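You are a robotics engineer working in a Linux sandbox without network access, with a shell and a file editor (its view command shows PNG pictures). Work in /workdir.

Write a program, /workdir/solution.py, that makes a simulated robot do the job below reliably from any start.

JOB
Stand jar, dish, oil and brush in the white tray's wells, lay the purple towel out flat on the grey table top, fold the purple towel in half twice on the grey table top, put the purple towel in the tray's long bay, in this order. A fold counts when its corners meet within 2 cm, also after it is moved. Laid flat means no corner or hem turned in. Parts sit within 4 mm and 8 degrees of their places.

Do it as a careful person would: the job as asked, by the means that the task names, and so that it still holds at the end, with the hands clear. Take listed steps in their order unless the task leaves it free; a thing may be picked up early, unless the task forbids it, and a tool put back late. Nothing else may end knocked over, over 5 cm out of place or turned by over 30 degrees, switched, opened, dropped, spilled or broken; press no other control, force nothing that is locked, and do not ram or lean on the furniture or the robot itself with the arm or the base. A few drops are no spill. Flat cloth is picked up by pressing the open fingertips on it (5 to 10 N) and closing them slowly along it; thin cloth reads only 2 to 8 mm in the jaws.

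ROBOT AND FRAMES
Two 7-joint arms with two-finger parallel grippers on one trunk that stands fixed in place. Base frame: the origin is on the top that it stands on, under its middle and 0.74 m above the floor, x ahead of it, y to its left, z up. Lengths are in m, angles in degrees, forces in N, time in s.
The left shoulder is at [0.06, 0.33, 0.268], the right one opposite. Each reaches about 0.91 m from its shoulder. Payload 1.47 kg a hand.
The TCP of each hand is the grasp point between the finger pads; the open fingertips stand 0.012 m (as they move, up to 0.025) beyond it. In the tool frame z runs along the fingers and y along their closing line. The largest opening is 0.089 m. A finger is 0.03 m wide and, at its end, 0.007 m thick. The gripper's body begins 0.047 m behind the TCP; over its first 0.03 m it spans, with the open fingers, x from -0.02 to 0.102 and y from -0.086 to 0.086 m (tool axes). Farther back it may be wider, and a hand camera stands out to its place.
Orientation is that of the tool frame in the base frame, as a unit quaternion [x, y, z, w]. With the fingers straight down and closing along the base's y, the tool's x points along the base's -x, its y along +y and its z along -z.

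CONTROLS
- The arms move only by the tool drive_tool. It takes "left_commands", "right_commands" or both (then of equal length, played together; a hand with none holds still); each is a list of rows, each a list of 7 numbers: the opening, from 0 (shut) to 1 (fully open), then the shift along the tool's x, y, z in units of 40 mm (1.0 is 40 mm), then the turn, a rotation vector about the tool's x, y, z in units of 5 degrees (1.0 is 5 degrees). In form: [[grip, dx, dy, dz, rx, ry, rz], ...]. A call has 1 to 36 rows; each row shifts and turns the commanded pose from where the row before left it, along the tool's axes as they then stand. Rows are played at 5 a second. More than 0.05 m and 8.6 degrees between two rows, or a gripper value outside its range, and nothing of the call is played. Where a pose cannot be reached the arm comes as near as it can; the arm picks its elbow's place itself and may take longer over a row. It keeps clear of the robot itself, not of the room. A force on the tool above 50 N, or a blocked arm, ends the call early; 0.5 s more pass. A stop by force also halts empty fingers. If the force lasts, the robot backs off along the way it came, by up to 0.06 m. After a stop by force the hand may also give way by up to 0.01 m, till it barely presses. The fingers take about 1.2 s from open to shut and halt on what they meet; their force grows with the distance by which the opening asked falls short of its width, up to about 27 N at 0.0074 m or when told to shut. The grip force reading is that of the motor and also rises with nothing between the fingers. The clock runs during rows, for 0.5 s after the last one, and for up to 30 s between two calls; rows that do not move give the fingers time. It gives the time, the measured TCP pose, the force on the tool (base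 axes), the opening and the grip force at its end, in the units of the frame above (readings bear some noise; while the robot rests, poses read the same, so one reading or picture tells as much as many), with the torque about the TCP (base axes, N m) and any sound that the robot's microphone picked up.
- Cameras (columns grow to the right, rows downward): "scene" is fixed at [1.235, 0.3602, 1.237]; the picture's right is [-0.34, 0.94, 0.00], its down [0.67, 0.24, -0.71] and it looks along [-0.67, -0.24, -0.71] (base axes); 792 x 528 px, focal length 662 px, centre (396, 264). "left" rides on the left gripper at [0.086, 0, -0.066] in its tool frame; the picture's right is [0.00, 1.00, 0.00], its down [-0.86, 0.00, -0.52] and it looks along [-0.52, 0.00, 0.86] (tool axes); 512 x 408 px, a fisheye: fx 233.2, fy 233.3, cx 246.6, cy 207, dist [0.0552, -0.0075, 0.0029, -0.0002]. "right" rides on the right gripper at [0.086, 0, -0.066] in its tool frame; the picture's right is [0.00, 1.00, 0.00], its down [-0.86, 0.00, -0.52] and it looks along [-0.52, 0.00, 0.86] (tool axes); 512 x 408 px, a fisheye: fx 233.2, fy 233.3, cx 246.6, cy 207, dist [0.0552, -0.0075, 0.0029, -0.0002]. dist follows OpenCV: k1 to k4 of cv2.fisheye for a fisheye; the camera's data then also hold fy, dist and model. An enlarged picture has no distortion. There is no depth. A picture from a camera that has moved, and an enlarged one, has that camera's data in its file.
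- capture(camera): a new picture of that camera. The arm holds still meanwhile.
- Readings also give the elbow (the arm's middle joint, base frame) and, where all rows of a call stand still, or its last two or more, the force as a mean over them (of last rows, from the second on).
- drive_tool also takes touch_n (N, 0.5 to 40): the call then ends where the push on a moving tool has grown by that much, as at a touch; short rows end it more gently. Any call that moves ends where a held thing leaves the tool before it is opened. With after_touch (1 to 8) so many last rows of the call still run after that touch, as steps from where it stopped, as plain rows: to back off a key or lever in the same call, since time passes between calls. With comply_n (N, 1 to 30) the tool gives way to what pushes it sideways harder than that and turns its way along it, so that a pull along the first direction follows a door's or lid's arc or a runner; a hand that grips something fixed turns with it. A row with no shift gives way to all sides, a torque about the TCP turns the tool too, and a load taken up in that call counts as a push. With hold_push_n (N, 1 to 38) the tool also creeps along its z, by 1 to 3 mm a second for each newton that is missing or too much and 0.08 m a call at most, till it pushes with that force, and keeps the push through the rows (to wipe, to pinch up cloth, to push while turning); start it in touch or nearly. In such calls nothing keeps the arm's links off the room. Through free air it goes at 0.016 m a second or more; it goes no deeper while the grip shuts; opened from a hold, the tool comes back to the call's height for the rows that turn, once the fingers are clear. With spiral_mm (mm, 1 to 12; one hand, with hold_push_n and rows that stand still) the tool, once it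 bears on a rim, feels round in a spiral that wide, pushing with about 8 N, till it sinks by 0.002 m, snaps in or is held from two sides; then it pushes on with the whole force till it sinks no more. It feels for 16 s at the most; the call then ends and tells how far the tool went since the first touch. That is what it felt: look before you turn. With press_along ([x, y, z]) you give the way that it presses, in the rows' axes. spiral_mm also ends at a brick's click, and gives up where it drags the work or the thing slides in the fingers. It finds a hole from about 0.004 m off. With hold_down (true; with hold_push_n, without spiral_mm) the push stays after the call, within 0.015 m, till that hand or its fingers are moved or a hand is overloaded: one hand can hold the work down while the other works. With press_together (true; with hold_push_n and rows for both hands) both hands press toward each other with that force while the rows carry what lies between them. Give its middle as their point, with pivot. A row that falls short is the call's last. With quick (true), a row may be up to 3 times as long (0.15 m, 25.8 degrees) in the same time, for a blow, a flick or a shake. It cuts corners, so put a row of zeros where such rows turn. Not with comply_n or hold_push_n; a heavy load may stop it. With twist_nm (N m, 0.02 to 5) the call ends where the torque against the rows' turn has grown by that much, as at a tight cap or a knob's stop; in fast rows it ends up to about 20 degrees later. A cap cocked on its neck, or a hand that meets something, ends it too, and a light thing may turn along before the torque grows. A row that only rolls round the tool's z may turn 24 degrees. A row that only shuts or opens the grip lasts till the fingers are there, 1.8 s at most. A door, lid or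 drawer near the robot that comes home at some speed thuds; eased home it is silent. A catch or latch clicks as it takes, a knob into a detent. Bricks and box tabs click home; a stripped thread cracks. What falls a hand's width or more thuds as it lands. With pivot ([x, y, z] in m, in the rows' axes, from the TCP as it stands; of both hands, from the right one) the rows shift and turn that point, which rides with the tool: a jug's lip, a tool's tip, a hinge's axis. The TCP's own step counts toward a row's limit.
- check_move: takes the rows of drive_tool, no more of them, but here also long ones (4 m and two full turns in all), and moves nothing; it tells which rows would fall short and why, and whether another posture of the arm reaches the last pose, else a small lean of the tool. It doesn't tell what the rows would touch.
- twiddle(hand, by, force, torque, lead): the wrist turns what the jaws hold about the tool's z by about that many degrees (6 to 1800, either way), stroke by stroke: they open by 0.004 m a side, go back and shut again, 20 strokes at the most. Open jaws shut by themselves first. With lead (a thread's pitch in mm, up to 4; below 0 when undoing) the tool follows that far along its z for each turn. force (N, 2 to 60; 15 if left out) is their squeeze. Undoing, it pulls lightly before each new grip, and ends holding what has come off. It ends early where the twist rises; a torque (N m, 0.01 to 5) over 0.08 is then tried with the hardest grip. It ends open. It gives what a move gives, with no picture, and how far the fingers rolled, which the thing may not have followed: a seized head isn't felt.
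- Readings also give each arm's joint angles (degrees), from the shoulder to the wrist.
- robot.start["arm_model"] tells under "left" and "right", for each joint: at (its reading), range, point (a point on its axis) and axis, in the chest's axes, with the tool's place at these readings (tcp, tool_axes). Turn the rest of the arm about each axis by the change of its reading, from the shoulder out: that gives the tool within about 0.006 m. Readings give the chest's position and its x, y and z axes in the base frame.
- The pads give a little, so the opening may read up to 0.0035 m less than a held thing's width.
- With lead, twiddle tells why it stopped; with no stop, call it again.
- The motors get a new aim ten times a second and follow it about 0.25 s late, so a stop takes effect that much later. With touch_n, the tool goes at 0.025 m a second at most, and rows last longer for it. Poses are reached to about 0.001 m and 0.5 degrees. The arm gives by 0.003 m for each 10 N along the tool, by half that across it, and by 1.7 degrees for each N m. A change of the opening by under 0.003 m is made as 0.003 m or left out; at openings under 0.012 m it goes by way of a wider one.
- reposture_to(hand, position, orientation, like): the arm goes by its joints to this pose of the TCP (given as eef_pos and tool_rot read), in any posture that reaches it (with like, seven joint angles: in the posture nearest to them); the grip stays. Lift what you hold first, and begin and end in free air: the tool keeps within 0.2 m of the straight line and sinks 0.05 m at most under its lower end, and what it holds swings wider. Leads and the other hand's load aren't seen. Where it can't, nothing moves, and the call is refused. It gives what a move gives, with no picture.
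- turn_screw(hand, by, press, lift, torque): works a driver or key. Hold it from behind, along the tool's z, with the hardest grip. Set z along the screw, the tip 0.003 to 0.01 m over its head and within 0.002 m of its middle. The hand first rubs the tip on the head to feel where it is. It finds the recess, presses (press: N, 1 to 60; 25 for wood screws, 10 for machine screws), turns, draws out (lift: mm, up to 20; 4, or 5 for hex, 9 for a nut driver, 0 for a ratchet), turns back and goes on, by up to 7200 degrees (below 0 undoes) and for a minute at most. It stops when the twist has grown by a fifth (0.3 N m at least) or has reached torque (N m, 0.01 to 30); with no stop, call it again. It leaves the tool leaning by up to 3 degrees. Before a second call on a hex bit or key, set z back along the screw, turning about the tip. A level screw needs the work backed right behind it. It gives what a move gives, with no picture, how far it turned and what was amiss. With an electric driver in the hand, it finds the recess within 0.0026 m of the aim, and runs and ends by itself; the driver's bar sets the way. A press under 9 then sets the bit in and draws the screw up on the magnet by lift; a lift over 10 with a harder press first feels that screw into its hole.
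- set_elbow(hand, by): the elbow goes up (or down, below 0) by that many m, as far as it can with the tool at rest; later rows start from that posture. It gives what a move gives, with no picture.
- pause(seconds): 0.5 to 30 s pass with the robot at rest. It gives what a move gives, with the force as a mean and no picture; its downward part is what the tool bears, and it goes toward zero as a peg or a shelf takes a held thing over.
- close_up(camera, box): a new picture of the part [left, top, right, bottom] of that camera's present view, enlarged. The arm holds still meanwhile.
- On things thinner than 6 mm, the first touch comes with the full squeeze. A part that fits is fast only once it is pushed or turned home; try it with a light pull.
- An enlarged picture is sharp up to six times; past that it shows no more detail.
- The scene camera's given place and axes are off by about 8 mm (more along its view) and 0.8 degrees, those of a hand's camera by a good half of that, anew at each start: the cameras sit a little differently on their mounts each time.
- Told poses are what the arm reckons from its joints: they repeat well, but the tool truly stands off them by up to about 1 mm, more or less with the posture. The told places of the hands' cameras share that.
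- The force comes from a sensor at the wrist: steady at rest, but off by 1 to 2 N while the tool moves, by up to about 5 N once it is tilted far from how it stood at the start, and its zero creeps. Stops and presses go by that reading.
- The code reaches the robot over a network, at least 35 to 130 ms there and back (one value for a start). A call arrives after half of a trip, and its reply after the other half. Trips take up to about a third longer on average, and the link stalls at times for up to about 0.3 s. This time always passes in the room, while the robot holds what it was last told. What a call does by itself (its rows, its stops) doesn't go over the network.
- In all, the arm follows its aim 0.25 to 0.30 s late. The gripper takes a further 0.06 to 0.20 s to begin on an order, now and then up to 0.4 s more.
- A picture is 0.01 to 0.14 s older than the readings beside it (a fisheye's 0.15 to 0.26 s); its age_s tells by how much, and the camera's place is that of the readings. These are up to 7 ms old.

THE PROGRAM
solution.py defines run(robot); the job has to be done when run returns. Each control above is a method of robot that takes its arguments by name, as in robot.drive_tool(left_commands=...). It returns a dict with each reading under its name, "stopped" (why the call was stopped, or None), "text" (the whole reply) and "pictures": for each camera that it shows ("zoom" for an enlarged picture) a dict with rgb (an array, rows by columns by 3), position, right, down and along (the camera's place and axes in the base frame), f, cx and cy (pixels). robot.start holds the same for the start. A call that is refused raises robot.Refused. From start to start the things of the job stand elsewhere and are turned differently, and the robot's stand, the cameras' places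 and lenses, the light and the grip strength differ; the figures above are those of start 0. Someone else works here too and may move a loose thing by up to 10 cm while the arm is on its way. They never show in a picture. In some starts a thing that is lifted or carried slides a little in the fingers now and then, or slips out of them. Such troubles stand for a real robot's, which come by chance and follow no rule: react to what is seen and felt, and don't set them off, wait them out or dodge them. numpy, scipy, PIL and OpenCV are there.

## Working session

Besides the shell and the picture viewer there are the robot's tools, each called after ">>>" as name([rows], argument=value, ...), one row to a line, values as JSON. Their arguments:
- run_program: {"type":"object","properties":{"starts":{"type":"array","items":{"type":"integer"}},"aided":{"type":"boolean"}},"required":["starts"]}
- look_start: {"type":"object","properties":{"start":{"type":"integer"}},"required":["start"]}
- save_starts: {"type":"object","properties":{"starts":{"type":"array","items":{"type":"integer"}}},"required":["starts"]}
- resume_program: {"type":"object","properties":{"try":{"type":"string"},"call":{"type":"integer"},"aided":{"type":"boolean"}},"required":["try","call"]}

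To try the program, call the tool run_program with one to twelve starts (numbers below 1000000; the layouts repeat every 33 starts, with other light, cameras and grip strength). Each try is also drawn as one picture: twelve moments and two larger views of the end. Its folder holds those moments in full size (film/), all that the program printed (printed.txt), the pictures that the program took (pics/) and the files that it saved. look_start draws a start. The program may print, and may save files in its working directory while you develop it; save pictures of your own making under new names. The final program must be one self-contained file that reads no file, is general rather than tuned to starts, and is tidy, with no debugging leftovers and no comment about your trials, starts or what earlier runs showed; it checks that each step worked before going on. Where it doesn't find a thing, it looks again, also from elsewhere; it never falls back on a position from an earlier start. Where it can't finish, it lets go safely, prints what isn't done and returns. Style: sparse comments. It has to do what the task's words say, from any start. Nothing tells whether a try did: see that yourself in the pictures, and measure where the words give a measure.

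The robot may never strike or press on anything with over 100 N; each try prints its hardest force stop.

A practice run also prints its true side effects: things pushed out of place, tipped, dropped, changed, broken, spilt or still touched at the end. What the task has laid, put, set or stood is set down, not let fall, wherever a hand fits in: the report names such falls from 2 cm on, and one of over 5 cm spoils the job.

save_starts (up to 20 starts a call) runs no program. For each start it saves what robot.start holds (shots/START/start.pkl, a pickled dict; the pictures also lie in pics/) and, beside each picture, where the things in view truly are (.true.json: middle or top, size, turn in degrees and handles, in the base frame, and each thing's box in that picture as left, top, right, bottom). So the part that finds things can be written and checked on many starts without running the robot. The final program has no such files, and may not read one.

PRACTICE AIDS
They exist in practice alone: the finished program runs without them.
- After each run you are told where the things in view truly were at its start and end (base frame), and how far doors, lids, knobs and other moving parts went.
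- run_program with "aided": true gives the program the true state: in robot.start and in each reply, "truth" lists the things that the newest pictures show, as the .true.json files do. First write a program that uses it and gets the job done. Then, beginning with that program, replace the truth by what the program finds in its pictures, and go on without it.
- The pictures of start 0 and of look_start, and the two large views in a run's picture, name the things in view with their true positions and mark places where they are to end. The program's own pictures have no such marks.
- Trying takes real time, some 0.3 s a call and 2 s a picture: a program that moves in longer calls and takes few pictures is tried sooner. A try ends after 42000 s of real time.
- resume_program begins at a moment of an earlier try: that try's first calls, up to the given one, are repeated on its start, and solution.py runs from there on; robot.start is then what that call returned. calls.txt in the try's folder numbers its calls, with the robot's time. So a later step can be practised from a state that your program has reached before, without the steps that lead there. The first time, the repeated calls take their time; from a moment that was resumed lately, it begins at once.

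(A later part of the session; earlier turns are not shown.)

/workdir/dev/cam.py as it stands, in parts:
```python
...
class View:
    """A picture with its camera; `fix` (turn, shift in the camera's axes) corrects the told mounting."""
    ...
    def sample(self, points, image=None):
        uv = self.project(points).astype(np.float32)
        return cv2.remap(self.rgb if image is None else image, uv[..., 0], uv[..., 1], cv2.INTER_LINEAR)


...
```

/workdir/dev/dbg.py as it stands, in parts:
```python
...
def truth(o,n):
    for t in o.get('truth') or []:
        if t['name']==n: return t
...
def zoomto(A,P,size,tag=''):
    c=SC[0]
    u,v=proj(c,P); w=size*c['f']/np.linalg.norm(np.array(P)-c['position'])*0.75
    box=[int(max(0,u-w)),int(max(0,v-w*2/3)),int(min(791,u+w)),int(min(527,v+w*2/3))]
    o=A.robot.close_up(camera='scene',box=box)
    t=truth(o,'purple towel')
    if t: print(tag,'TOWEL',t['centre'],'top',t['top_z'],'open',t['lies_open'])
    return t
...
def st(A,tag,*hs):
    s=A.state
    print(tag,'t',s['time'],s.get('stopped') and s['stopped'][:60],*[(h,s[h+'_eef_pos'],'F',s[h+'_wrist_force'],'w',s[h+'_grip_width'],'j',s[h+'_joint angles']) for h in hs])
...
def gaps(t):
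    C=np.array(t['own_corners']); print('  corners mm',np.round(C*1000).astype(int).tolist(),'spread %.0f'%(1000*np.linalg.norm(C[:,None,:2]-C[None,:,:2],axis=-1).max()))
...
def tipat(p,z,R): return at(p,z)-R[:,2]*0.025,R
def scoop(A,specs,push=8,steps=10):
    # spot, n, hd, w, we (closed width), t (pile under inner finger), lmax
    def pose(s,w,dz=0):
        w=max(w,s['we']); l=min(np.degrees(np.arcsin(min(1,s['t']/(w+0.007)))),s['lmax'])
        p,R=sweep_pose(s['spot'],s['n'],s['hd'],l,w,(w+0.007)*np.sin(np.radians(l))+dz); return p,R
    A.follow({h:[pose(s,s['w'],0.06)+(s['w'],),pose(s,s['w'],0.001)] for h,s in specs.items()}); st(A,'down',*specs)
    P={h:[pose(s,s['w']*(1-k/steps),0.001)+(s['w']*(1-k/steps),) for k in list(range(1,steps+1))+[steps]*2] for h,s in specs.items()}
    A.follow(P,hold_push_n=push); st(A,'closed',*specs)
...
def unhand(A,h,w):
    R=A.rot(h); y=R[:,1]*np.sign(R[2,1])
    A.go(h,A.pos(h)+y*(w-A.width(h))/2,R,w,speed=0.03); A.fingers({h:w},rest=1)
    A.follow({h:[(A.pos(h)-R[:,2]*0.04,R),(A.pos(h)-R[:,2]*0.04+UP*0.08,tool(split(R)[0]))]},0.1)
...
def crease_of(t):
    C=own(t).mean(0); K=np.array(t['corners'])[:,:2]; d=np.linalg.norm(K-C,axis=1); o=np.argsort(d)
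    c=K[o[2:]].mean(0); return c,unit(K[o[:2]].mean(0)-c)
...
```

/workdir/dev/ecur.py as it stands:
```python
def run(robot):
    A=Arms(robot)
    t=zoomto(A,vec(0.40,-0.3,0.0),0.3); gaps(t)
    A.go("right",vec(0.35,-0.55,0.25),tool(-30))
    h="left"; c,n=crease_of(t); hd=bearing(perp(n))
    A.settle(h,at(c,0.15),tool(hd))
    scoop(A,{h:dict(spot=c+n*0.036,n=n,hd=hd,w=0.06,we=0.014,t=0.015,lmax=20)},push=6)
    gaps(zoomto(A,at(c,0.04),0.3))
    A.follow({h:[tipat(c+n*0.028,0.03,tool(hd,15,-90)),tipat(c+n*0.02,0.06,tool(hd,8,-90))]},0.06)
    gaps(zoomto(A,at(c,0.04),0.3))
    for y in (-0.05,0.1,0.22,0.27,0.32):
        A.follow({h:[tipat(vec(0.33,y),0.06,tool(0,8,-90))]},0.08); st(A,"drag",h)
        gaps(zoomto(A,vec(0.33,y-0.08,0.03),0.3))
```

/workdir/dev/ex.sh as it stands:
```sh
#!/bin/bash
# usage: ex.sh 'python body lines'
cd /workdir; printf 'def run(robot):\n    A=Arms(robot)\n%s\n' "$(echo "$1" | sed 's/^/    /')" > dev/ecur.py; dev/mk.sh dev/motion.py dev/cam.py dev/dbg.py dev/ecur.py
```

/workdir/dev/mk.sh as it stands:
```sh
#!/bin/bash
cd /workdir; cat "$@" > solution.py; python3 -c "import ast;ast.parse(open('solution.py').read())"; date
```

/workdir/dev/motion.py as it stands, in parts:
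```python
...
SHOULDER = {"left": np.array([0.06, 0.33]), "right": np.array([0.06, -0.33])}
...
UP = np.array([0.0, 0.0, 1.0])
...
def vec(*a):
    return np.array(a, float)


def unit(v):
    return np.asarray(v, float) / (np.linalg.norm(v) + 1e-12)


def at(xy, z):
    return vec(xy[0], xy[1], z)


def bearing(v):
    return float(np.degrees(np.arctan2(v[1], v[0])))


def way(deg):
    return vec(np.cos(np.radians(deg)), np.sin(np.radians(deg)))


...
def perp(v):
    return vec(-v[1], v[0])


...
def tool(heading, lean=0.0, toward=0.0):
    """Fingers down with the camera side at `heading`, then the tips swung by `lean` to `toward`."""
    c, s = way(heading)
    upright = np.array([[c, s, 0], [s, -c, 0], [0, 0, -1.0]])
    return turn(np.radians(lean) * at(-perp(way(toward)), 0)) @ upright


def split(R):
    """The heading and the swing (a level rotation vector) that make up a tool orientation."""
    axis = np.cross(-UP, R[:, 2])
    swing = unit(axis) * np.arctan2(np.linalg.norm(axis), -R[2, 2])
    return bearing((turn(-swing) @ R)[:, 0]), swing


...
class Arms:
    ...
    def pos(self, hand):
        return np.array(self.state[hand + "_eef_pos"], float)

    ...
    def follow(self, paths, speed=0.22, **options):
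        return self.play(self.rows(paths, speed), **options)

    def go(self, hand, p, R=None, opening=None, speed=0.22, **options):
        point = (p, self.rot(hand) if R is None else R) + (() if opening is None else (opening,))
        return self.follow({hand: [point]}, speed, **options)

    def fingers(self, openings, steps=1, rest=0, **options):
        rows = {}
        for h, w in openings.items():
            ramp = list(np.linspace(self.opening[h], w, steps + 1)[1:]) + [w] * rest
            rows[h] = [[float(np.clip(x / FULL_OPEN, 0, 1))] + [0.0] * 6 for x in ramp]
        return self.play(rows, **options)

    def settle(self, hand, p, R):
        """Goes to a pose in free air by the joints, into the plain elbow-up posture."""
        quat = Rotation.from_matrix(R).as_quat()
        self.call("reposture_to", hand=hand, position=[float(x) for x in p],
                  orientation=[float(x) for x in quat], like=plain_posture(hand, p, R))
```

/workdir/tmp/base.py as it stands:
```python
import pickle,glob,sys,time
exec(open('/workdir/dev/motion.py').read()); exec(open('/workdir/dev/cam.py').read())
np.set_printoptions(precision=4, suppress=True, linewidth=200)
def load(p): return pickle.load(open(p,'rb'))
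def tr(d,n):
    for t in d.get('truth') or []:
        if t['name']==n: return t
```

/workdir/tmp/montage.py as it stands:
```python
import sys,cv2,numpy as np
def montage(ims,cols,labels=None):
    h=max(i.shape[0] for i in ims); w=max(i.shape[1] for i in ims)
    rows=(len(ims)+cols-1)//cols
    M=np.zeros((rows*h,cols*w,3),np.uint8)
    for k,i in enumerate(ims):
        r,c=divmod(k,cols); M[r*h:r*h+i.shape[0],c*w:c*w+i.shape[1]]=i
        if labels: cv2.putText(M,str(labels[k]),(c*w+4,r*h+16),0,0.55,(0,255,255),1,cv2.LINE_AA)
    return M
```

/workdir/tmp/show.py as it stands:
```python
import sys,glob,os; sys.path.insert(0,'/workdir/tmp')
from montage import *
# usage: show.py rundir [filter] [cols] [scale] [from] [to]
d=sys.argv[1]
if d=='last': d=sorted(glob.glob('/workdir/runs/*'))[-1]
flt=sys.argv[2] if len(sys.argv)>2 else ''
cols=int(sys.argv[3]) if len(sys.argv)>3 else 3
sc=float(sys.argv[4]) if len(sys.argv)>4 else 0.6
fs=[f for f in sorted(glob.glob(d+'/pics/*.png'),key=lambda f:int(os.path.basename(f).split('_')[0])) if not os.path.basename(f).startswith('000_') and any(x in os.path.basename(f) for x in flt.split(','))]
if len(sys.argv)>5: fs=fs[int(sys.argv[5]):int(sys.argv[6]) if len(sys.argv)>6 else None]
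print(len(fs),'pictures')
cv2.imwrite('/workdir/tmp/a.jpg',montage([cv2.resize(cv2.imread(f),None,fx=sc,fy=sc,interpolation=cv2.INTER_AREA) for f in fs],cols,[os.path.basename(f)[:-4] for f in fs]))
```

```bash
cd /workdir; dev/ex.sh '
A.settle("right",vec(0.2,-0.62,0.33),tool(-60))
A.go("right",vec(0.27,-0.38,0.25),tool(90))
rows=A.rows({"right":[(vec(0.252,-0.249,0.16),tool(-22))]},0.22)
print(robot.check_move(right_commands=rows["right"])["text"])
o=robot.drive_tool(right_commands=rows["right"]); print(o["text"])
robot.capture(camera="scene")
robot.close_up(camera="scene",box=[150,0,450,200])
'
```

```text
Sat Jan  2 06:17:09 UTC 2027
```

>>> run_program(starts=[0])

```text
start 0: the program ran to its end; ended at 12 s after 6 calls; force stops 0; side effects: divider vane3 is still touched; picture: runs/030_start0/film.png
truly, at the start (base frame, m): manicure tray middle [0.312, 0.238, 0.009], turned -98.0 degrees; hand cream jar middle [0.237, -0.255, 0.024], turned 22.0 degrees; dappen dish middle [0.228, -0.388, 0.02], turned -107.0 degrees; cuticle oil bottle middle [0.316, -0.495, 0.044], turned 0.0 degrees; dust brush middle [0.199, -0.51, 0.013], turned -85.0 degrees; purple towel middle [0.48, -0.365, 0.022], its own corners [[0.4, -0.291, 0.027], [0.607, -0.33, 0.004], [0.48, -0.478, 0.003], [0.477, -0.289, 0.007]], 27% lying open; grey table top top [0.225, -0.05, 0.0], turned 90.0 degrees; tray's long bay top [0.276, 0.243, 0.004], turned -98.0 degrees
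truly, at the end (base frame, m): manicure tray middle [0.312, 0.238, 0.009], turned -98.0 degrees; hand cream jar middle [0.237, -0.255, 0.024], turned 22.0 degrees; dappen dish middle [0.228, -0.388, 0.02], turned -107.0 degrees; cuticle oil bottle middle [0.316, -0.495, 0.044], turned 0.0 degrees; dust brush middle [0.199, -0.51, 0.013], turned -85.0 degrees; purple towel middle [0.48, -0.365, 0.022], its own corners [[0.4, -0.291, 0.027], [0.607, -0.33, 0.004], [0.48, -0.478, 0.003], [0.477, -0.289, 0.007]], 27% lying open; grey table top top [0.225, -0.05, 0.0], turned 90.0 degrees; tray's long bay top [0.276, 0.243, 0.004], turned -98.0 degrees; care board middle [0.279, -0.385, 0.003], turned 93.0 degrees
every row is in reach
time: 11.3
left_eef_pos: [0.4629, -0.0065, 0.3292]
left_tool_rot: [0.0, 1.0, 0.0, 0.0]
left_wrist_force: [0.0, 0.2, 0.1]
left_ft_torque: [-0.04, 0.0, 0.0]
left_grip_width: 0.0887
left_gripper_force: 0.1
left_joint angles: [25.2, 9.6, 16.4, 89.0, -2.7, 81.7, -138.2]
left_elbow: [0.143, 0.2748, 0.549]
right_eef_pos: [0.2552, -0.2701, 0.1734]
right_tool_rot: [0.999, -0.033, 0.0, 0.002]
right_wrist_force: [0.4, 0.0, -0.1]
right_ft_torque: [0.0, 0.05, 0.0]
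right_grip_width: 0.0887
right_gripper_force: 0.1
right_joint angles: [-24.1, -69.7, 36.1, 166.0, 33.8, 81.1, -11.9]
right_elbow: [-0.165, -0.196, 0.4102]
right joints allow a turn about the tool's z of: [80.0, -260.0]
the right forearm leant on something, up to 38 N
chest position: [0.0002, -0.0001, 0.2679]
chest axes: [[1.0, 0.0, -0.0001], [0.0, 1.0, 0.0001], [0.0001, -0.0001, 1.0]]
hardest press of base, trunk or arm so far: 34 N
stops so far: 1
stopped in row 15 (right hand): the arm was blocked (upper arm on something outside); the commanded pose is now the measured one
```

```bash
cd /workdir; python3 tmp/show.py last '' 2 1
```

```text
2 pictures
```

View /workdir/tmp/a.jpg

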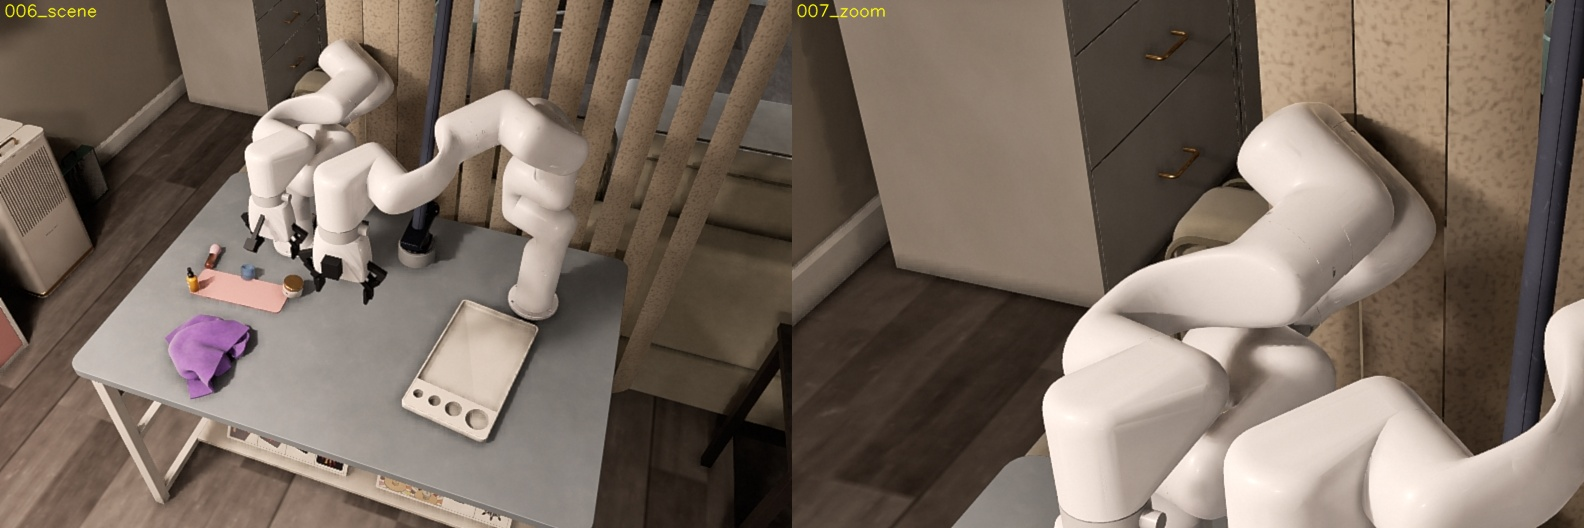

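```bash
cd /workdir; python3 - <<'EOF'
exec(open('tmp/base.py').read())
import json
ims=[]
for s in (0,1,2,3):
    D=load(f'runs/029_start{s}/views.pkl')
    d=[d for d in D if d['tag']=='wells'][1]; t=tr(d,'manicure tray') or tr(D[0],'manicure tray')
    v=View(d['pic']); c=vec(*t['centre'][:2]); ex=way(t['yaw']); ey=perp(ex)
    a,b=np.meshgrid(np.arange(-0.11,0.11,0.0003),np.arange(0.19,0.05,-0.0003))
    P=np.dstack([c[0]+a*ex[0]+b*ey[0],c[1]+a*ex[1]+b*ey[1],np.full(a.shape,0.018)])
    ims.append(v.sample(P)[...,::-1])
cv2.imwrite('tmp/a.jpg',np.vstack([np.hstack(ims[:2]),np.hstack(ims[2:])]))
for s in range(33):
    T={}
    for f in glob.glob(f'shots/{s}/pics/*.true.json'):
        for t in json.load(open(f))['things']: T[t['name']]=t
    out=[]
    for n in ('hand cream jar','dappen dish','cuticle oil bottle','dust brush'):
        t=T.get(n)
        if t:
            c=vec(*t['centre'][:2])-SHOULDER['right']; out.append('%s r%.2f az%4.0f t%2d y%4.0f z%2.0f'%(n.split()[-1][:3],np.linalg.norm(c),bearing(c),t['tilt'],t['yaw'],t['centre'][2]*1000))
        else: out.append(' '*29)
    t=T['manicure tray']; print('%2d'%s,' | '.join(out),'| tray',t['centre'][:2],t['yaw'])
EOF
```

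```text
 0 jar r0.19 az  23 t13 y  22 z24 | dis r0.18 az -19 t20 y-107 z20 | bot r0.30 az -33 t 0 y   0 z44 | bru r0.23 az -52 t86 y -85 z13 | tray [0.312, 0.238] -98.0
 1 jar r0.26 az  20 t14 y 135 z24 | dis r0.19 az  30 t17 y-144 z19 | bot r0.18 az   3 t 0 y-180 z44 | bru r0.31 az -18 t86 y  86 z12 | tray [0.381, 0.318] 128.0
 2 jar r0.21 az  11 t 0 y  87 z25 | dis r0.25 az -18 t 0 y  96 z21 | bot r0.19 az  -6 t 0 y  55 z44 | bru r0.19 az -54 t86 y  73 z12 | tray [0.451, 0.306] 164.0
 3 jar r0.26 az  18 t13 y  85 z24 | dis r0.29 az -35 t 0 y-130 z21 | bot r0.26 az -26 t 0 y -80 z44 | bru r0.16 az  -8 t 0 y  13 z38 | tray [0.359, 0.288] -176.0
 4 jar r0.17 az  17 t 0 y 108 z25 | dis r0.22 az -38 t20 y  86 z20 | bot r0.15 az  -9 t 0 y 161 z44 | bru r0.26 az -27 t 0 y-155 z44 | tray [0.322, 0.293] -109.0
 5 jar r0.26 az  22 t14 y   0 z24 | dis r0.23 az   1 t 0 y-174 z21 | bot r0.18 az   4 t 0 y 121 z44 | bru r0.22 az -34 t 0 y  85 z44 | tray [0.352, 0.275] -164.0
 6 jar r0.25 az   0 t11 y-167 z23 | dis r0.18 az -36 t16 y -94 z19 | bot r0.17 az  14 t 0 y  -7 z44 | bru r0.23 az -28 t 0 y  95 z44 | tray [0.351, 0.305] -156.0
 7 jar r0.18 az  31 t13 y 135 z24 | dis r0.18 az  -2 t 0 y  76 z21 | bot r0.29 az -18 t90 y -91 z13 | bru r0.21 az -43 t 0 y-154 z44 | tray [0.397, 0.309] 33.0
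 8 jar r0.24 az  23 t11 y-111 z23 | dis r0.23 az -18 t 0 y-103 z21 | bot r0.22 az -42 t 0 y-179 z44 | bru r0.23 az   7 t 0 y-143 z44 | tray [0.355, 0.228] -92.0
 9 jar r0.17 az   7 t 0 y  15 z25 | dis r0.19 az -17 t 0 y 177 z21 | bot r0.23 az -58 t90 y -90 z13 | bru r0.27 az -14 t 0 y-108 z38 | tray [0.366, 0.306] -130.0
10 jar r0.22 az  18 t 0 y  85 z25 | dis r0.17 az -15 t 0 y  59 z21 | bot r0.15 az  37 t90 y  86 z13 | bru r0.27 az -29 t 0 y-113 z44 | tray [0.32, 0.268] -116.0
11 jar r0.24 az  20 t 0 y-173 z25 | dis r0.19 az -17 t 0 y -84 z21 | bot r0.11 az   4 t90 y  94 z13 | bru r0.29 az -44 t86 y  13 z12 | tray [0.339, 0.3] -110.0
12 jar r0.20 az  22 t 0 y 124 z25 | dis r0.22 az -46 t19 y-167 z20 | bot r0.24 az  -4 t 0 y  16 z44 | bru r0.26 az -19 t 0 y-156 z38 | tray [0.436, 0.254] -1.0
13 jar r0.23 az  18 t 0 y 111 z25 | dis r0.27 az  -9 t21 y  94 z20 | bot r0.15 az  38 t90 y  77 z13 | bru r0.30 az -32 t 0 y -75 z44 | tray [0.408, 0.282] 33.0
14 jar r0.25 az  22 t 0 y 140 z25 | dis r0.18 az -12 t 0 y  35 z21 | bot r0.30 az   3 t90 y -75 z13 | bru r0.30 az -34 t86 y   8 z12 | tray [0.393, 0.223] -100.0
15 jar r0.26 az  21 t 0 y  -2 z25 | dis r0.19 az -24 t14 y -28 z19 | bot r0.24 az   3 t 0 y 120 z44 | bru r0.28 az -32 t 0 y-168 z44 | tray [0.323, 0.262] 1.0
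16 jar r0.25 az  18 t 0 y  14 z25 | dis r0.18 az -19 t19 y   1 z20 | bot r0.22 az -32 t 0 y-143 z44 | bru r0.17 az  14 t 0 y  95 z44 | tray [0.358, 0.274] -3.0
17 jar r0.19 az  24 t 0 y 165 z25 | dis r0.16 az -19 t19 y  -5 z20 | bot r0.29 az  -3 t90 y -89 z13 | bru r0.29 az  11 t86 y -91 z12 | tray [0.388, 0.267] -119.0
18 jar r0.25 az  -3 t 0 y -40 z25 | dis r0.28 az -27 t 0 y -88 z21 | bot r0.12 az   2 t90 y  88 z13 | bru r0.21 az -60 t86 y -31 z13 | tray [0.355, 0.313] 155.0
19 jar r0.26 az  -3 t14 y 153 z24 | dis r0.22 az -21 t 0 y  90 z21 | bot r0.16 az -48 t90 y  96 z13 | bru r0.30 az -17 t86 y -87 z12 | tray [0.383, 0.299] -16.0
20 jar r0.27 az  19 t13 y  -9 z24 | dis r0.21 az -44 t17 y 121 z19 | bot r0.23 az  -1 t 0 y 114 z44 | bru r0.12 az  -3 t86 y -92 z12 | tray [0.399, 0.369] -176.0
21 jar r0.19 az  30 t11 y -57 z23 | dis r0.23 az  -5 t 0 y 108 z21 | bot r0.18 az  -9 t 0 y-163 z44 | bru r0.19 az -25 t 0 y  -8 z44 | tray [0.347, 0.269] -161.0
22 jar r0.20 az  -2 t 0 y 126 z25 | dis r0.18 az -31 t14 y-176 z18 | bot r0.34 az -21 t86 y  94 z15 | bru r0.25 az -35 t 0 y   0 z44 | tray [0.338, 0.302] 4.0
23 jar r0.23 az -48 t13 y  14 z24 | dis r0.22 az -22 t 0 y  94 z21 | bot r0.30 az  -8 t88 y 106 z14 | bru r0.33 az -39 t86 y-176 z13 | tray [0.336, 0.333] -133.0
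24 jar r0.16 az  18 t13 y-122 z24 | dis r0.24 az -23 t 0 y-115 z21 | bot r0.13 az -27 t90 y  91 z13 | bru r0.16 az -42 t86 y-102 z12 | tray [0.437, 0.32] -153.0
25 jar r0.20 az  13 t 0 y   9 z25 | dis r0.25 az -19 t 0 y 173 z21 | bot r0.24 az  -7 t 0 y 114 z44 | bru r0.21 az -32 t 0 y 107 z44 | tray [0.416, 0.28] 171.0
26 jar r0.20 az  22 t 0 y -79 z25 | dis r0.24 az -12 t 0 y  63 z21 | bot r0.17 az   1 t 0 y -93 z44 | bru r0.22 az -38 t 0 y 169 z44 | tray [0.39, 0.304] 139.0
27 jar r0.20 az  18 t 0 y 167 z25 | dis r0.16 az -10 t16 y 116 z19 | bot r0.25 az -14 t 0 y-162 z44 | bru r0.30 az -35 t 0 y 114 z38 | tray [0.314, 0.195] -82.0
28 jar r0.26 az  20 t 0 y  30 z25 | dis r0.26 az -13 t 0 y  95 z21 | bot r0.18 az -20 t 0 y -40 z44 | bru r0.13 az  21 t86 y  81 z12 | tray [0.364, 0.305] -146.0
29 jar r0.17 az  16 t 0 y-147 z25 | dis r0.20 az -14 t 0 y-158 z21 | bot r0.31 az   0 t88 y -93 z14 | bru r0.15 az -42 t86 y  91 z12 | tray [0.338, 0.238] -99.0
30 jar r0.15 az   8 t11 y-163 z23 | dis r0.29 az -27 t21 y 130 z20 | bot r0.30 az  -4 t90 y  83 z13 | bru r0.19 az -52 t86 y -63 z13 | tray [0.414, 0.279] 159.0
31 jar r0.18 az  16 t 0 y -60 z25 | dis r0.20 az -11 t 0 y-102 z21 | bot r0.31 az   7 t70 y  15 z25 | bru r0.32 az -15 t82 y  68 z16 | tray [0.383, 0.263] -69.0
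32 jar r0.24 az  18 t 0 y  95 z25 | dis r0.17 az  24 t14 y -70 z19 | bot r0.30 az   1 t90 y  94 z13 | bru r0.34 az -26 t82 y -91 z16 | tray [0.326, 0.255] -55.0
```

View /workdir/tmp/a.jpg

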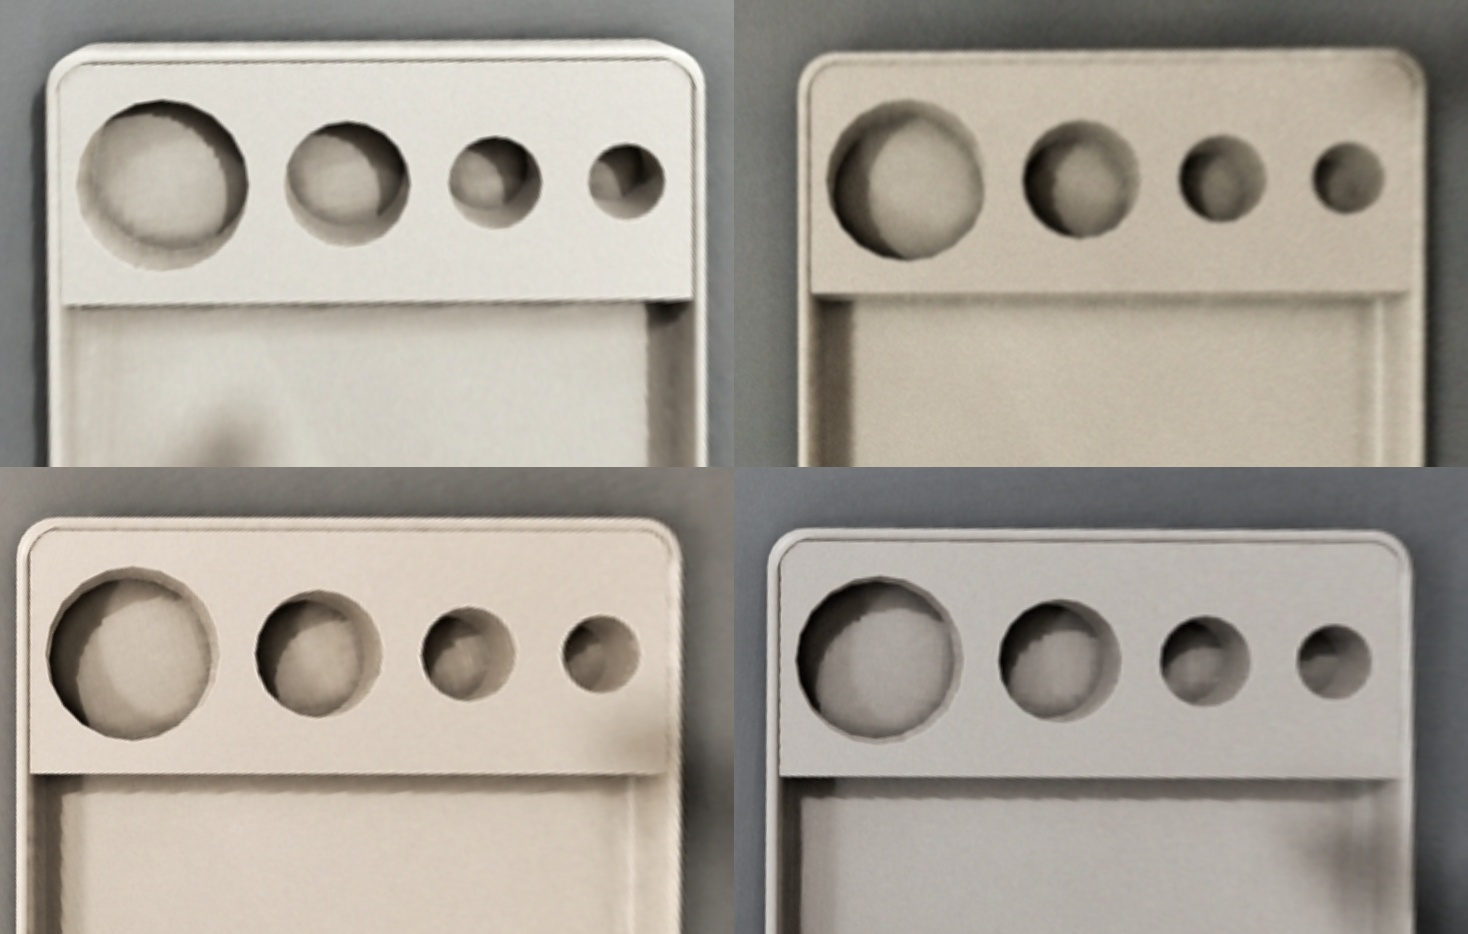

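```bash
cd /workdir; dev/ex.sh '
D=[]
A.settle("left",vec(0.45,0.15,0.14),tool(0))
A.settle("right",vec(0.45,-0.2,0.3),tool(-90,59,90))
for hd,w in ((0,0.0887),(90,0.0887),(90,0.05),(90,0.0)):
    A.follow({"left":[(vec(0.45,0.15,0.14),tool(hd),w)]*8})
    o=robot.close_up(camera="right",box=[146,100,346,300]); D.append(dict(pic=o["pictures"]["zoom"],state=dict(A.state)))
pickle.dump(D,open("views.pkl","wb"))
A.settle("right",vec(0.3,-0.55,0.3),tool(-40))
def tray():
    t=truth(robot.close_up(camera="scene",box=[350,250,620,480]),"manicure tray"); print(t["centre"],t["yaw"],t["tilt"]); return vec(*t["centre"][:2]),t["yaw"]
c,yaw=tray()
g=0.0975
def pose(c,yaw,z=0.031): return at(c+way(yaw)*g,z),tool(yaw+90-90+90-90+90)
A.follow({"left":[pose(c,yaw,0.15)+(0.025,),pose(c,yaw)+(0.025,)]}); st(A,"down","left")
A.fingers({"left":0},rest=2); st(A,"closed","left")
H=vec(0.39,0.25)
A.follow({"left":[pose(H,yaw)]},0.06); st(A,"moved","left"); print(A.state["left_ft_torque"]); tray()
for y0,y1 in ((yaw,-60),(-60,0)):
    A.follow({"left":[pose(H,a) for a in np.arange(y0+4,y1+1,4)]},0.06); st(A,"turned","left"); print(A.state["left_ft_torque"]); tray()
A.fingers({"left":0.025},rest=2); A.go("left",A.pos("left")+UP*0.15); tray()
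'
```

```text
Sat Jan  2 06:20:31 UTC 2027
```

>>> run_program(starts=[0], aided=true)

```text
start 0: the program ran to its end; ended at 41 s after 23 calls; force stops 0; side effects: none; picture: runs/031_start0/film.png
truly, at the start (base frame, m): manicure tray middle [0.312, 0.238, 0.009], turned -98.0 degrees; hand cream jar middle [0.237, -0.255, 0.024], turned 22.0 degrees; dappen dish middle [0.228, -0.388, 0.02], turned -107.0 degrees; cuticle oil bottle middle [0.316, -0.495, 0.044], turned 0.0 degrees; dust brush middle [0.199, -0.51, 0.013], turned -85.0 degrees; purple towel middle [0.48, -0.365, 0.022], its own corners [[0.4, -0.291, 0.027], [0.607, -0.33, 0.004], [0.48, -0.478, 0.003], [0.477, -0.289, 0.007]], 27% lying open; grey table top top [0.225, -0.05, 0.0], turned 90.0 degrees; tray's long bay top [0.276, 0.243, 0.004], turned -98.0 degrees
truly, at the end (base frame, m): manicure tray middle [0.39, 0.249, 0.009], turned 0.0 degrees; hand cream jar middle [0.237, -0.255, 0.024], turned 22.0 degrees; dappen dish middle [0.228, -0.388, 0.02], turned -107.0 degrees; cuticle oil bottle middle [0.316, -0.495, 0.044], turned 0.0 degrees; dust brush middle [0.199, -0.51, 0.013], turned -85.0 degrees; purple towel middle [0.48, -0.365, 0.022], its own corners [[0.4, -0.291, 0.027], [0.607, -0.33, 0.004], [0.48, -0.478, 0.003], [0.477, -0.289, 0.007]], 27% lying open; grey table top top [0.225, -0.05, 0.0], turned 90.0 degrees; tray's long bay top [0.39, 0.213, 0.004], turned 0.0 degrees; care board middle [0.279, -0.385, 0.003], turned 93.0 degrees
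[0.312, 0.238, 0.009] -98.0 0
down t 25.5 None ('left', [0.2976, 0.1413, 0.0315], 'F', [0.1, -0.1, 0.2], 'w', 0.0248, 'j', [39.3, -5.3, -1.0, 162.6, 0.2, 23.0, 30.4])
closed t 27.4 None ('left', [0.2977, 0.1413, 0.0316], 'F', [0.7, -0.3, -0.1], 'w', 0.0041, 'j', [39.3, -5.4, -1.0, 162.7, 0.0, 22.8, 30.3])
moved t 29.5 None ('left', [0.3767, 0.1541, 0.0307], 'F', [-1.9, -1.0, 4.3], 'w', 0.0041, 'j', [34.3, 4.2, -5.1, 151.1, 1.4, 25.1, 20.3])
[0.01, 0.32, 0.08]
[0.389, 0.251, 0.009] -98.0 0
turned t 32.9 None ('left', [0.4358, 0.1628, 0.0304], 'F', [1.0, 0.3, 0.4], 'w', 0.0041, 'j', [34.1, 11.4, -9.6, 141.3, 3.8, 27.5, 49.1])
[-0.2, 0.4, -0.03]
[0.39, 0.249, 0.009] -62.0 0
turned t 36.9 None ('left', [0.4876, 0.2499, 0.0312], 'F', [0.4, -0.3, 0.3], 'w', 0.0041, 'j', [35.9, 15.9, -24.3, 136.1, 13.3, 29.9, 90.9])
[0.25, 0.08, 0.01]
[0.39, 0.249, 0.009] 0.0 0
[0.39, 0.249, 0.009] 0.0 0
```

```bash
cd /workdir; python3 - <<'EOF'
exec(open('tmp/base.py').read())
D=load(sorted(glob.glob('runs/*/views.pkl'))[-1]); ims=[]
for d in D:
    v=View(d['pic']); p=vec(*d['state']['left_eef_pos'])
    a,b=np.meshgrid(np.arange(-0.12,0.12,0.0005),np.arange(0.30,-0.04,-0.0005))
    im=np.ascontiguousarray(v.sample(np.dstack([p[0]+a,p[1]+0*a,p[2]+b]))[...,::-1])
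    for k in range(-12,13,2): cv2.line(im,(240+k*20,0),(240+k*20,680),(0,255,255) if k==0 else (0,160,0),1)
    for k in range(-4,31,2): cv2.line(im,(0,600-k*20),(480,600-k*20),(0,255,255) if k%10==0 else (0,160,0),1)
    ims.append(im)
cv2.imwrite('tmp/a.jpg',np.hstack(ims))
EOF
```

```text
(no output)
```

View /workdir/tmp/a.jpg

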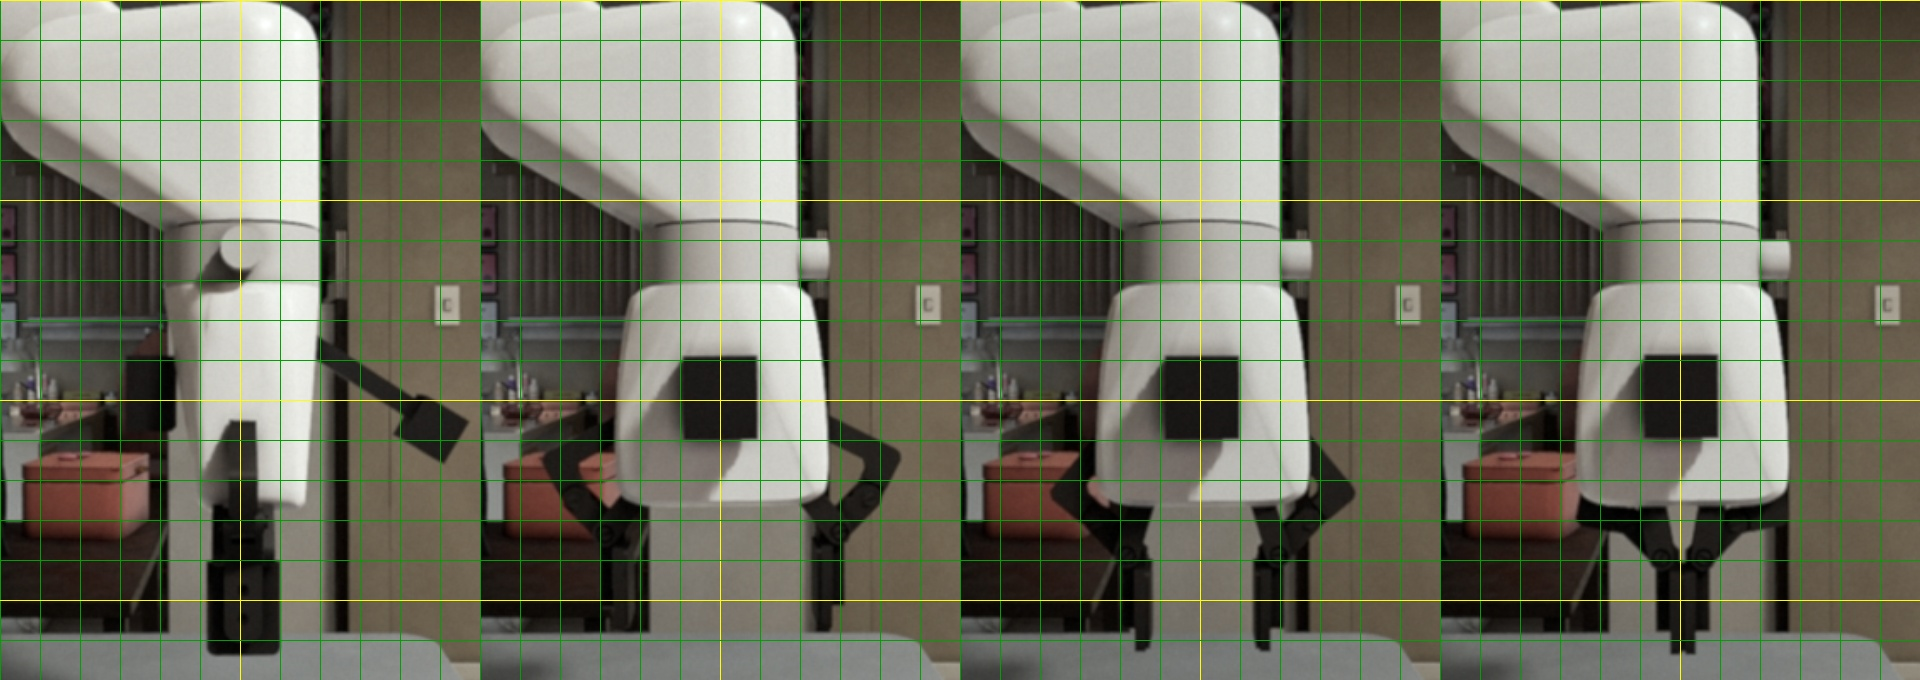

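```bash
cd /workdir; cat >> dev/dbg.py <<'EOF'
def trayto(A,H,goal=0):
    t=truth(A.robot.close_up(camera="scene",box=[350,250,620,480]),"manicure tray"); c,yaw=vec(*t["centre"][:2]),t["yaw"]
    def pose(c,yaw,z=0.031): return at(c+way(yaw)*0.0975,z),tool(yaw+90)
    A.settle('left',*pose(c,yaw,0.15))
    A.follow({"left":[pose(c,yaw,0.1)+(0.025,),pose(c,yaw)+(0.025,)]})
    A.fingers({"left":0},rest=1)
    A.follow({"left":[pose(H,yaw)]+[pose(H,a) for a in np.linspace(yaw,goal,20)]},0.08)
    A.fingers({"left":0.025},rest=1); A.go("left",A.pos("left")+UP*0.15)
def dragIn(A,t,H,D=0.036,tt=0.015,lean=20,push=6,zc=0.06,yend=0.05,w=0.04,side=-1):
    h='left'; c,n=crease_of(t); hd=bearing(side*perp(n)); print('crease',c,n,hd)
    A.settle(h,at(c,0.15),tool(hd))
    scoop(A,{h:dict(spot=c+n*D,n=n,hd=hd,w=D+0.024,we=0.014,t=tt,lmax=lean)},push=push)
    gaps(zoomto(A,at(c+n*0.1,0.02),0.3))
    def T(p,z,n): return tipat(p,z,tool(bearing(side*perp(n)),lean,bearing(n)))
    p=c+n*(D-0.008); n2=vec(0,-1)
    A.follow({h:[T(p,0.03,n),T(p-n*0.03,0.035,n),T(vec(H[0],-0.03),0.04,n2)]},0.08); st(A,'drag',h)
    gaps(zoomto(A,vec(H[0],-0.12,0.02),0.3))
    A.follow({h:[T(vec(H[0],0.02),zc,n2),T(H+vec(0,yend-0.06),zc,n2)]},0.08); st(A,'drag',h)
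    gaps(zoomto(A,vec(H[0],0.15,0.02),0.35))
    A.follow({h:[T(H+vec(0,yend-0.01),0.04,n2),T(H+vec(0,yend),0.016,n2)]},0.06); st(A,'laid',h)
    gaps(zoomto(A,vec(H[0],0.2,0.02),0.3))
    unhand(A,h,w)
    A.go(h,vec(0.3,0.5,0.25))
    t=zoomto(A,vec(H[0],0.2,0.02),0.3); gaps(t); print(t['corners']); return t
EOF
dev/ex.sh '
A.go("right",vec(0.35,-0.55,0.25),tool(0))
H=vec(0.39,0.25); trayto(A,H)
t=zoomto(A,vec(0.39,-0.3,0),0.3); gaps(t)
dragIn(A,t,H,yend=0.045)
'
```

```text
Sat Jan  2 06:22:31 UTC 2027
```

>>> resume_program(try="018_start0", call=90, aided=true)

```text
start 0: the program ran to its end; ended at 228 s after 24 calls; force stops 0; side effects: none; picture: runs/032_start0/film.png
truly, at the start (base frame, m): manicure tray middle [0.312, 0.238, 0.009], turned -98.0 degrees; hand cream jar middle [0.237, -0.255, 0.024], turned 22.0 degrees; dappen dish middle [0.228, -0.388, 0.02], turned -107.0 degrees; cuticle oil bottle middle [0.316, -0.495, 0.044], turned 0.0 degrees; dust brush middle [0.199, -0.51, 0.013], turned -85.0 degrees; purple towel middle [0.48, -0.365, 0.022], its own corners [[0.4, -0.291, 0.027], [0.607, -0.33, 0.004], [0.48, -0.478, 0.003], [0.477, -0.289, 0.007]], 27% lying open; grey table top top [0.225, -0.05, 0.0], turned 90.0 degrees; tray's long bay top [0.276, 0.243, 0.004], turned -98.0 degrees
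truly, at the end (base frame, m): manicure tray middle [0.39, 0.246, 0.009], turned 0.0 degrees; hand cream jar middle [0.237, -0.255, 0.024], turned 22.0 degrees; dappen dish middle [0.228, -0.388, 0.02], turned -107.0 degrees; cuticle oil bottle middle [0.316, -0.495, 0.044], turned 0.0 degrees; dust brush middle [0.199, -0.51, 0.013], turned -85.0 degrees; purple towel middle [0.39, 0.22, 0.017], its own corners [[0.319, 0.123, 0.02], [0.321, 0.139, 0.027], [0.328, 0.112, 0.007], [0.327, 0.114, 0.014]], 28% lying open; grey table top top [0.225, -0.05, 0.0], turned 90.0 degrees; tray's long bay top [0.39, 0.21, 0.004], turned 0.0 degrees; care board middle [0.279, -0.385, 0.003], turned 93.0 degrees
 TOWEL [0.387, -0.304, 0.013] top 0.042 open 0.28
  corners mm [[326, -409, 16], [330, -397, 23], [335, -412, 3], [332, -413, 10]] spread 16
crease [ 0.3775 -0.2075] [ 0.0983 -0.9952] -174.3594505678432
down t 207.8 None ('left', [0.3782, -0.2094, 0.03], 'F', [-0.9, 0.8, 0.8], 'w', 0.06, 'j', [55.5, 38.1, 3.3, 101.4, 7.3, 29.4, -122.5])
closed t 211.0 None ('left', [0.3805, -0.2289, 0.034], 'F', [0.1, 0.2, 6.5], 'w', 0.0139, 'j', [51.4, 38.6, 8.4, 103.5, 10.9, 20.2, -126.6])
 TOWEL [0.387, -0.307, 0.013] top 0.045 open 0.26
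  corners mm [[326, -409, 16], [330, -397, 23], [335, -412, 3], [332, -413, 10]] spread 16
drag t 214.8 None ('left', [0.3892, -0.0204, 0.0595], 'F', [-0.1, 0.2, -0.8], 'w', 0.0109, 'j', [21.0, 14.1, 23.5, 136.8, 27.7, 18.8, -162.4])
 TOWEL [0.391, -0.095, 0.019] top 0.066 open 0.25
  corners mm [[324, -194, 16], [329, -182, 23], [333, -198, 3], [330, -199, 10]] spread 17
drag t 219.5 None ('left', [0.3899, 0.2434, 0.0831], 'F', [-0.2, -0.2, -0.7], 'w', 0.0109, 'j', [-102.2, 35.1, 100.1, 155.6, -26.0, 34.5, -157.8])
 TOWEL [0.389, 0.174, 0.031] top 0.088 open 0.24
  corners mm [[318, 87, 27], [320, 98, 30], [327, 76, 21], [327, 79, 25]] spread 23
laid t 221.9 None ('left', [0.3915, 0.3046, 0.0414], 'F', [-0.6, 1.9, 6.6], 'w', 0.0112, 'j', [-101.1, 41.8, 84.0, 154.0, -41.3, 34.5, -159.6])
 TOWEL [0.39, 0.222, 0.018] top 0.05 open 0.26
  corners mm [[319, 127, 21], [321, 143, 27], [327, 116, 7], [326, 118, 14]] spread 28
 TOWEL [0.39, 0.22, 0.017] top 0.041 open 0.28
  corners mm [[319, 123, 20], [321, 139, 27], [328, 112, 7], [327, 114, 14]] spread 28
[[0.322, 0.326, 0.026], [0.328, 0.112, 0.007], [0.464, 0.106, 0.011], [0.462, 0.306, 0.023]]
```

```bash
cd /workdir; python3 tmp/show.py last 'zoom' 3 0.7 -6
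```

```text
6 pictures
```

View /workdir/tmp/a.jpg

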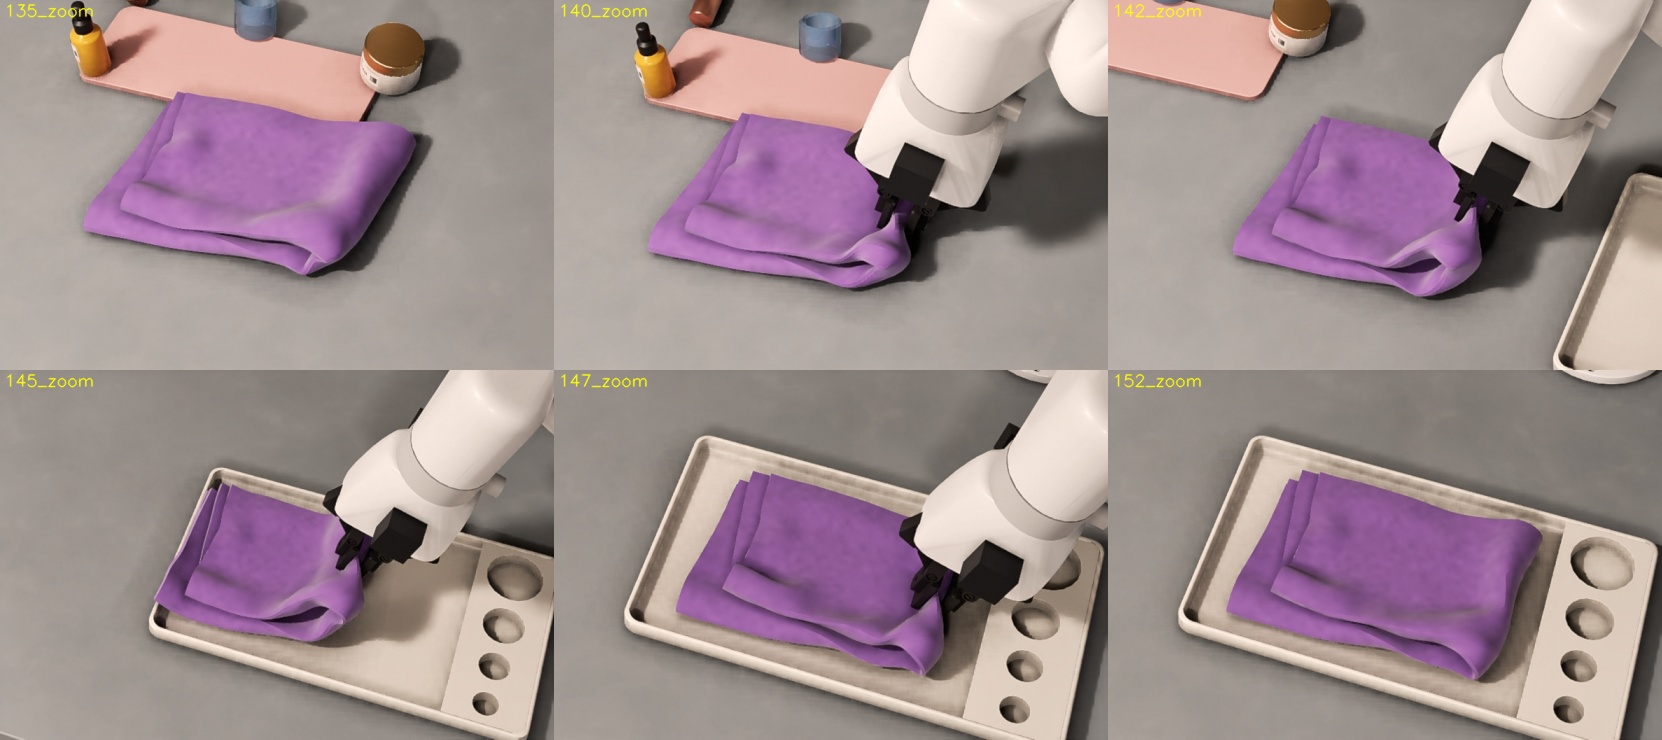

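```bash
cd /workdir; cat >> dev/dbg.py <<'EOF'
def fold2c(A,C,s=0.07,D=0.036,short=0.02,lean=50,apex=0.16,zend=0.022,lmax=30,yaw=0,over=0.0,t=0.008):
    b=(C[2]+C[3])/2; a=(C[0]+C[1])/2
    n=unit(b-a); e=perp(n)
    hd=bearing(e); h='right'
    A.go('left',vec(0.35,0.45,0.25),tool(0))
    A.settle(h,at(a,0.15),tool(hd))
    scoop(A,{'right':dict(spot=a+e*s+n*D,n=n,hd=hd,w=D+0.018,we=0.012,t=t,lmax=lmax)})
    p0=a+e*s+n*(D-0.007); p1=b+e*s-n*short
    back=bearing(-n)
    prof=[(0.04,0.045,-20),(0.22,0.72*apex,0),(0.5,apex,0.4*lean),(0.75,0.7*apex,0.8*lean),(0.93+over,0.055,lean),(1+over,zend+0.012,lean),(1,zend,lean)]
    def path(prof): return [tipat(p0+(p1-p0)*f,z,tool(hd+yaw*f,l,back+yaw*f)) for f,z,l in prof]
    A.follow({'right':path(prof)},0.1); st(A,'end','right')
    gaps(zoomto(A,at(b-n*0.09+e*0.07,0.03),0.24))
    unhand(A,h,0.024)
    A.go('right',vec(0.35,-0.55,0.25),tool(0))
    t=zoomto(A,at(b-n*0.09+e*0.07,0.01),0.22); gaps(t); print(t['corners']); return t
EOF
dev/ex.sh '
t=zoomto(A,vec(0.39,-0.2,0),0.4); gaps(t)
fold2c(A,own(t),s=0.075,short=0.018)
'
```

```text
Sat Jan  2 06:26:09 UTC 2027
```

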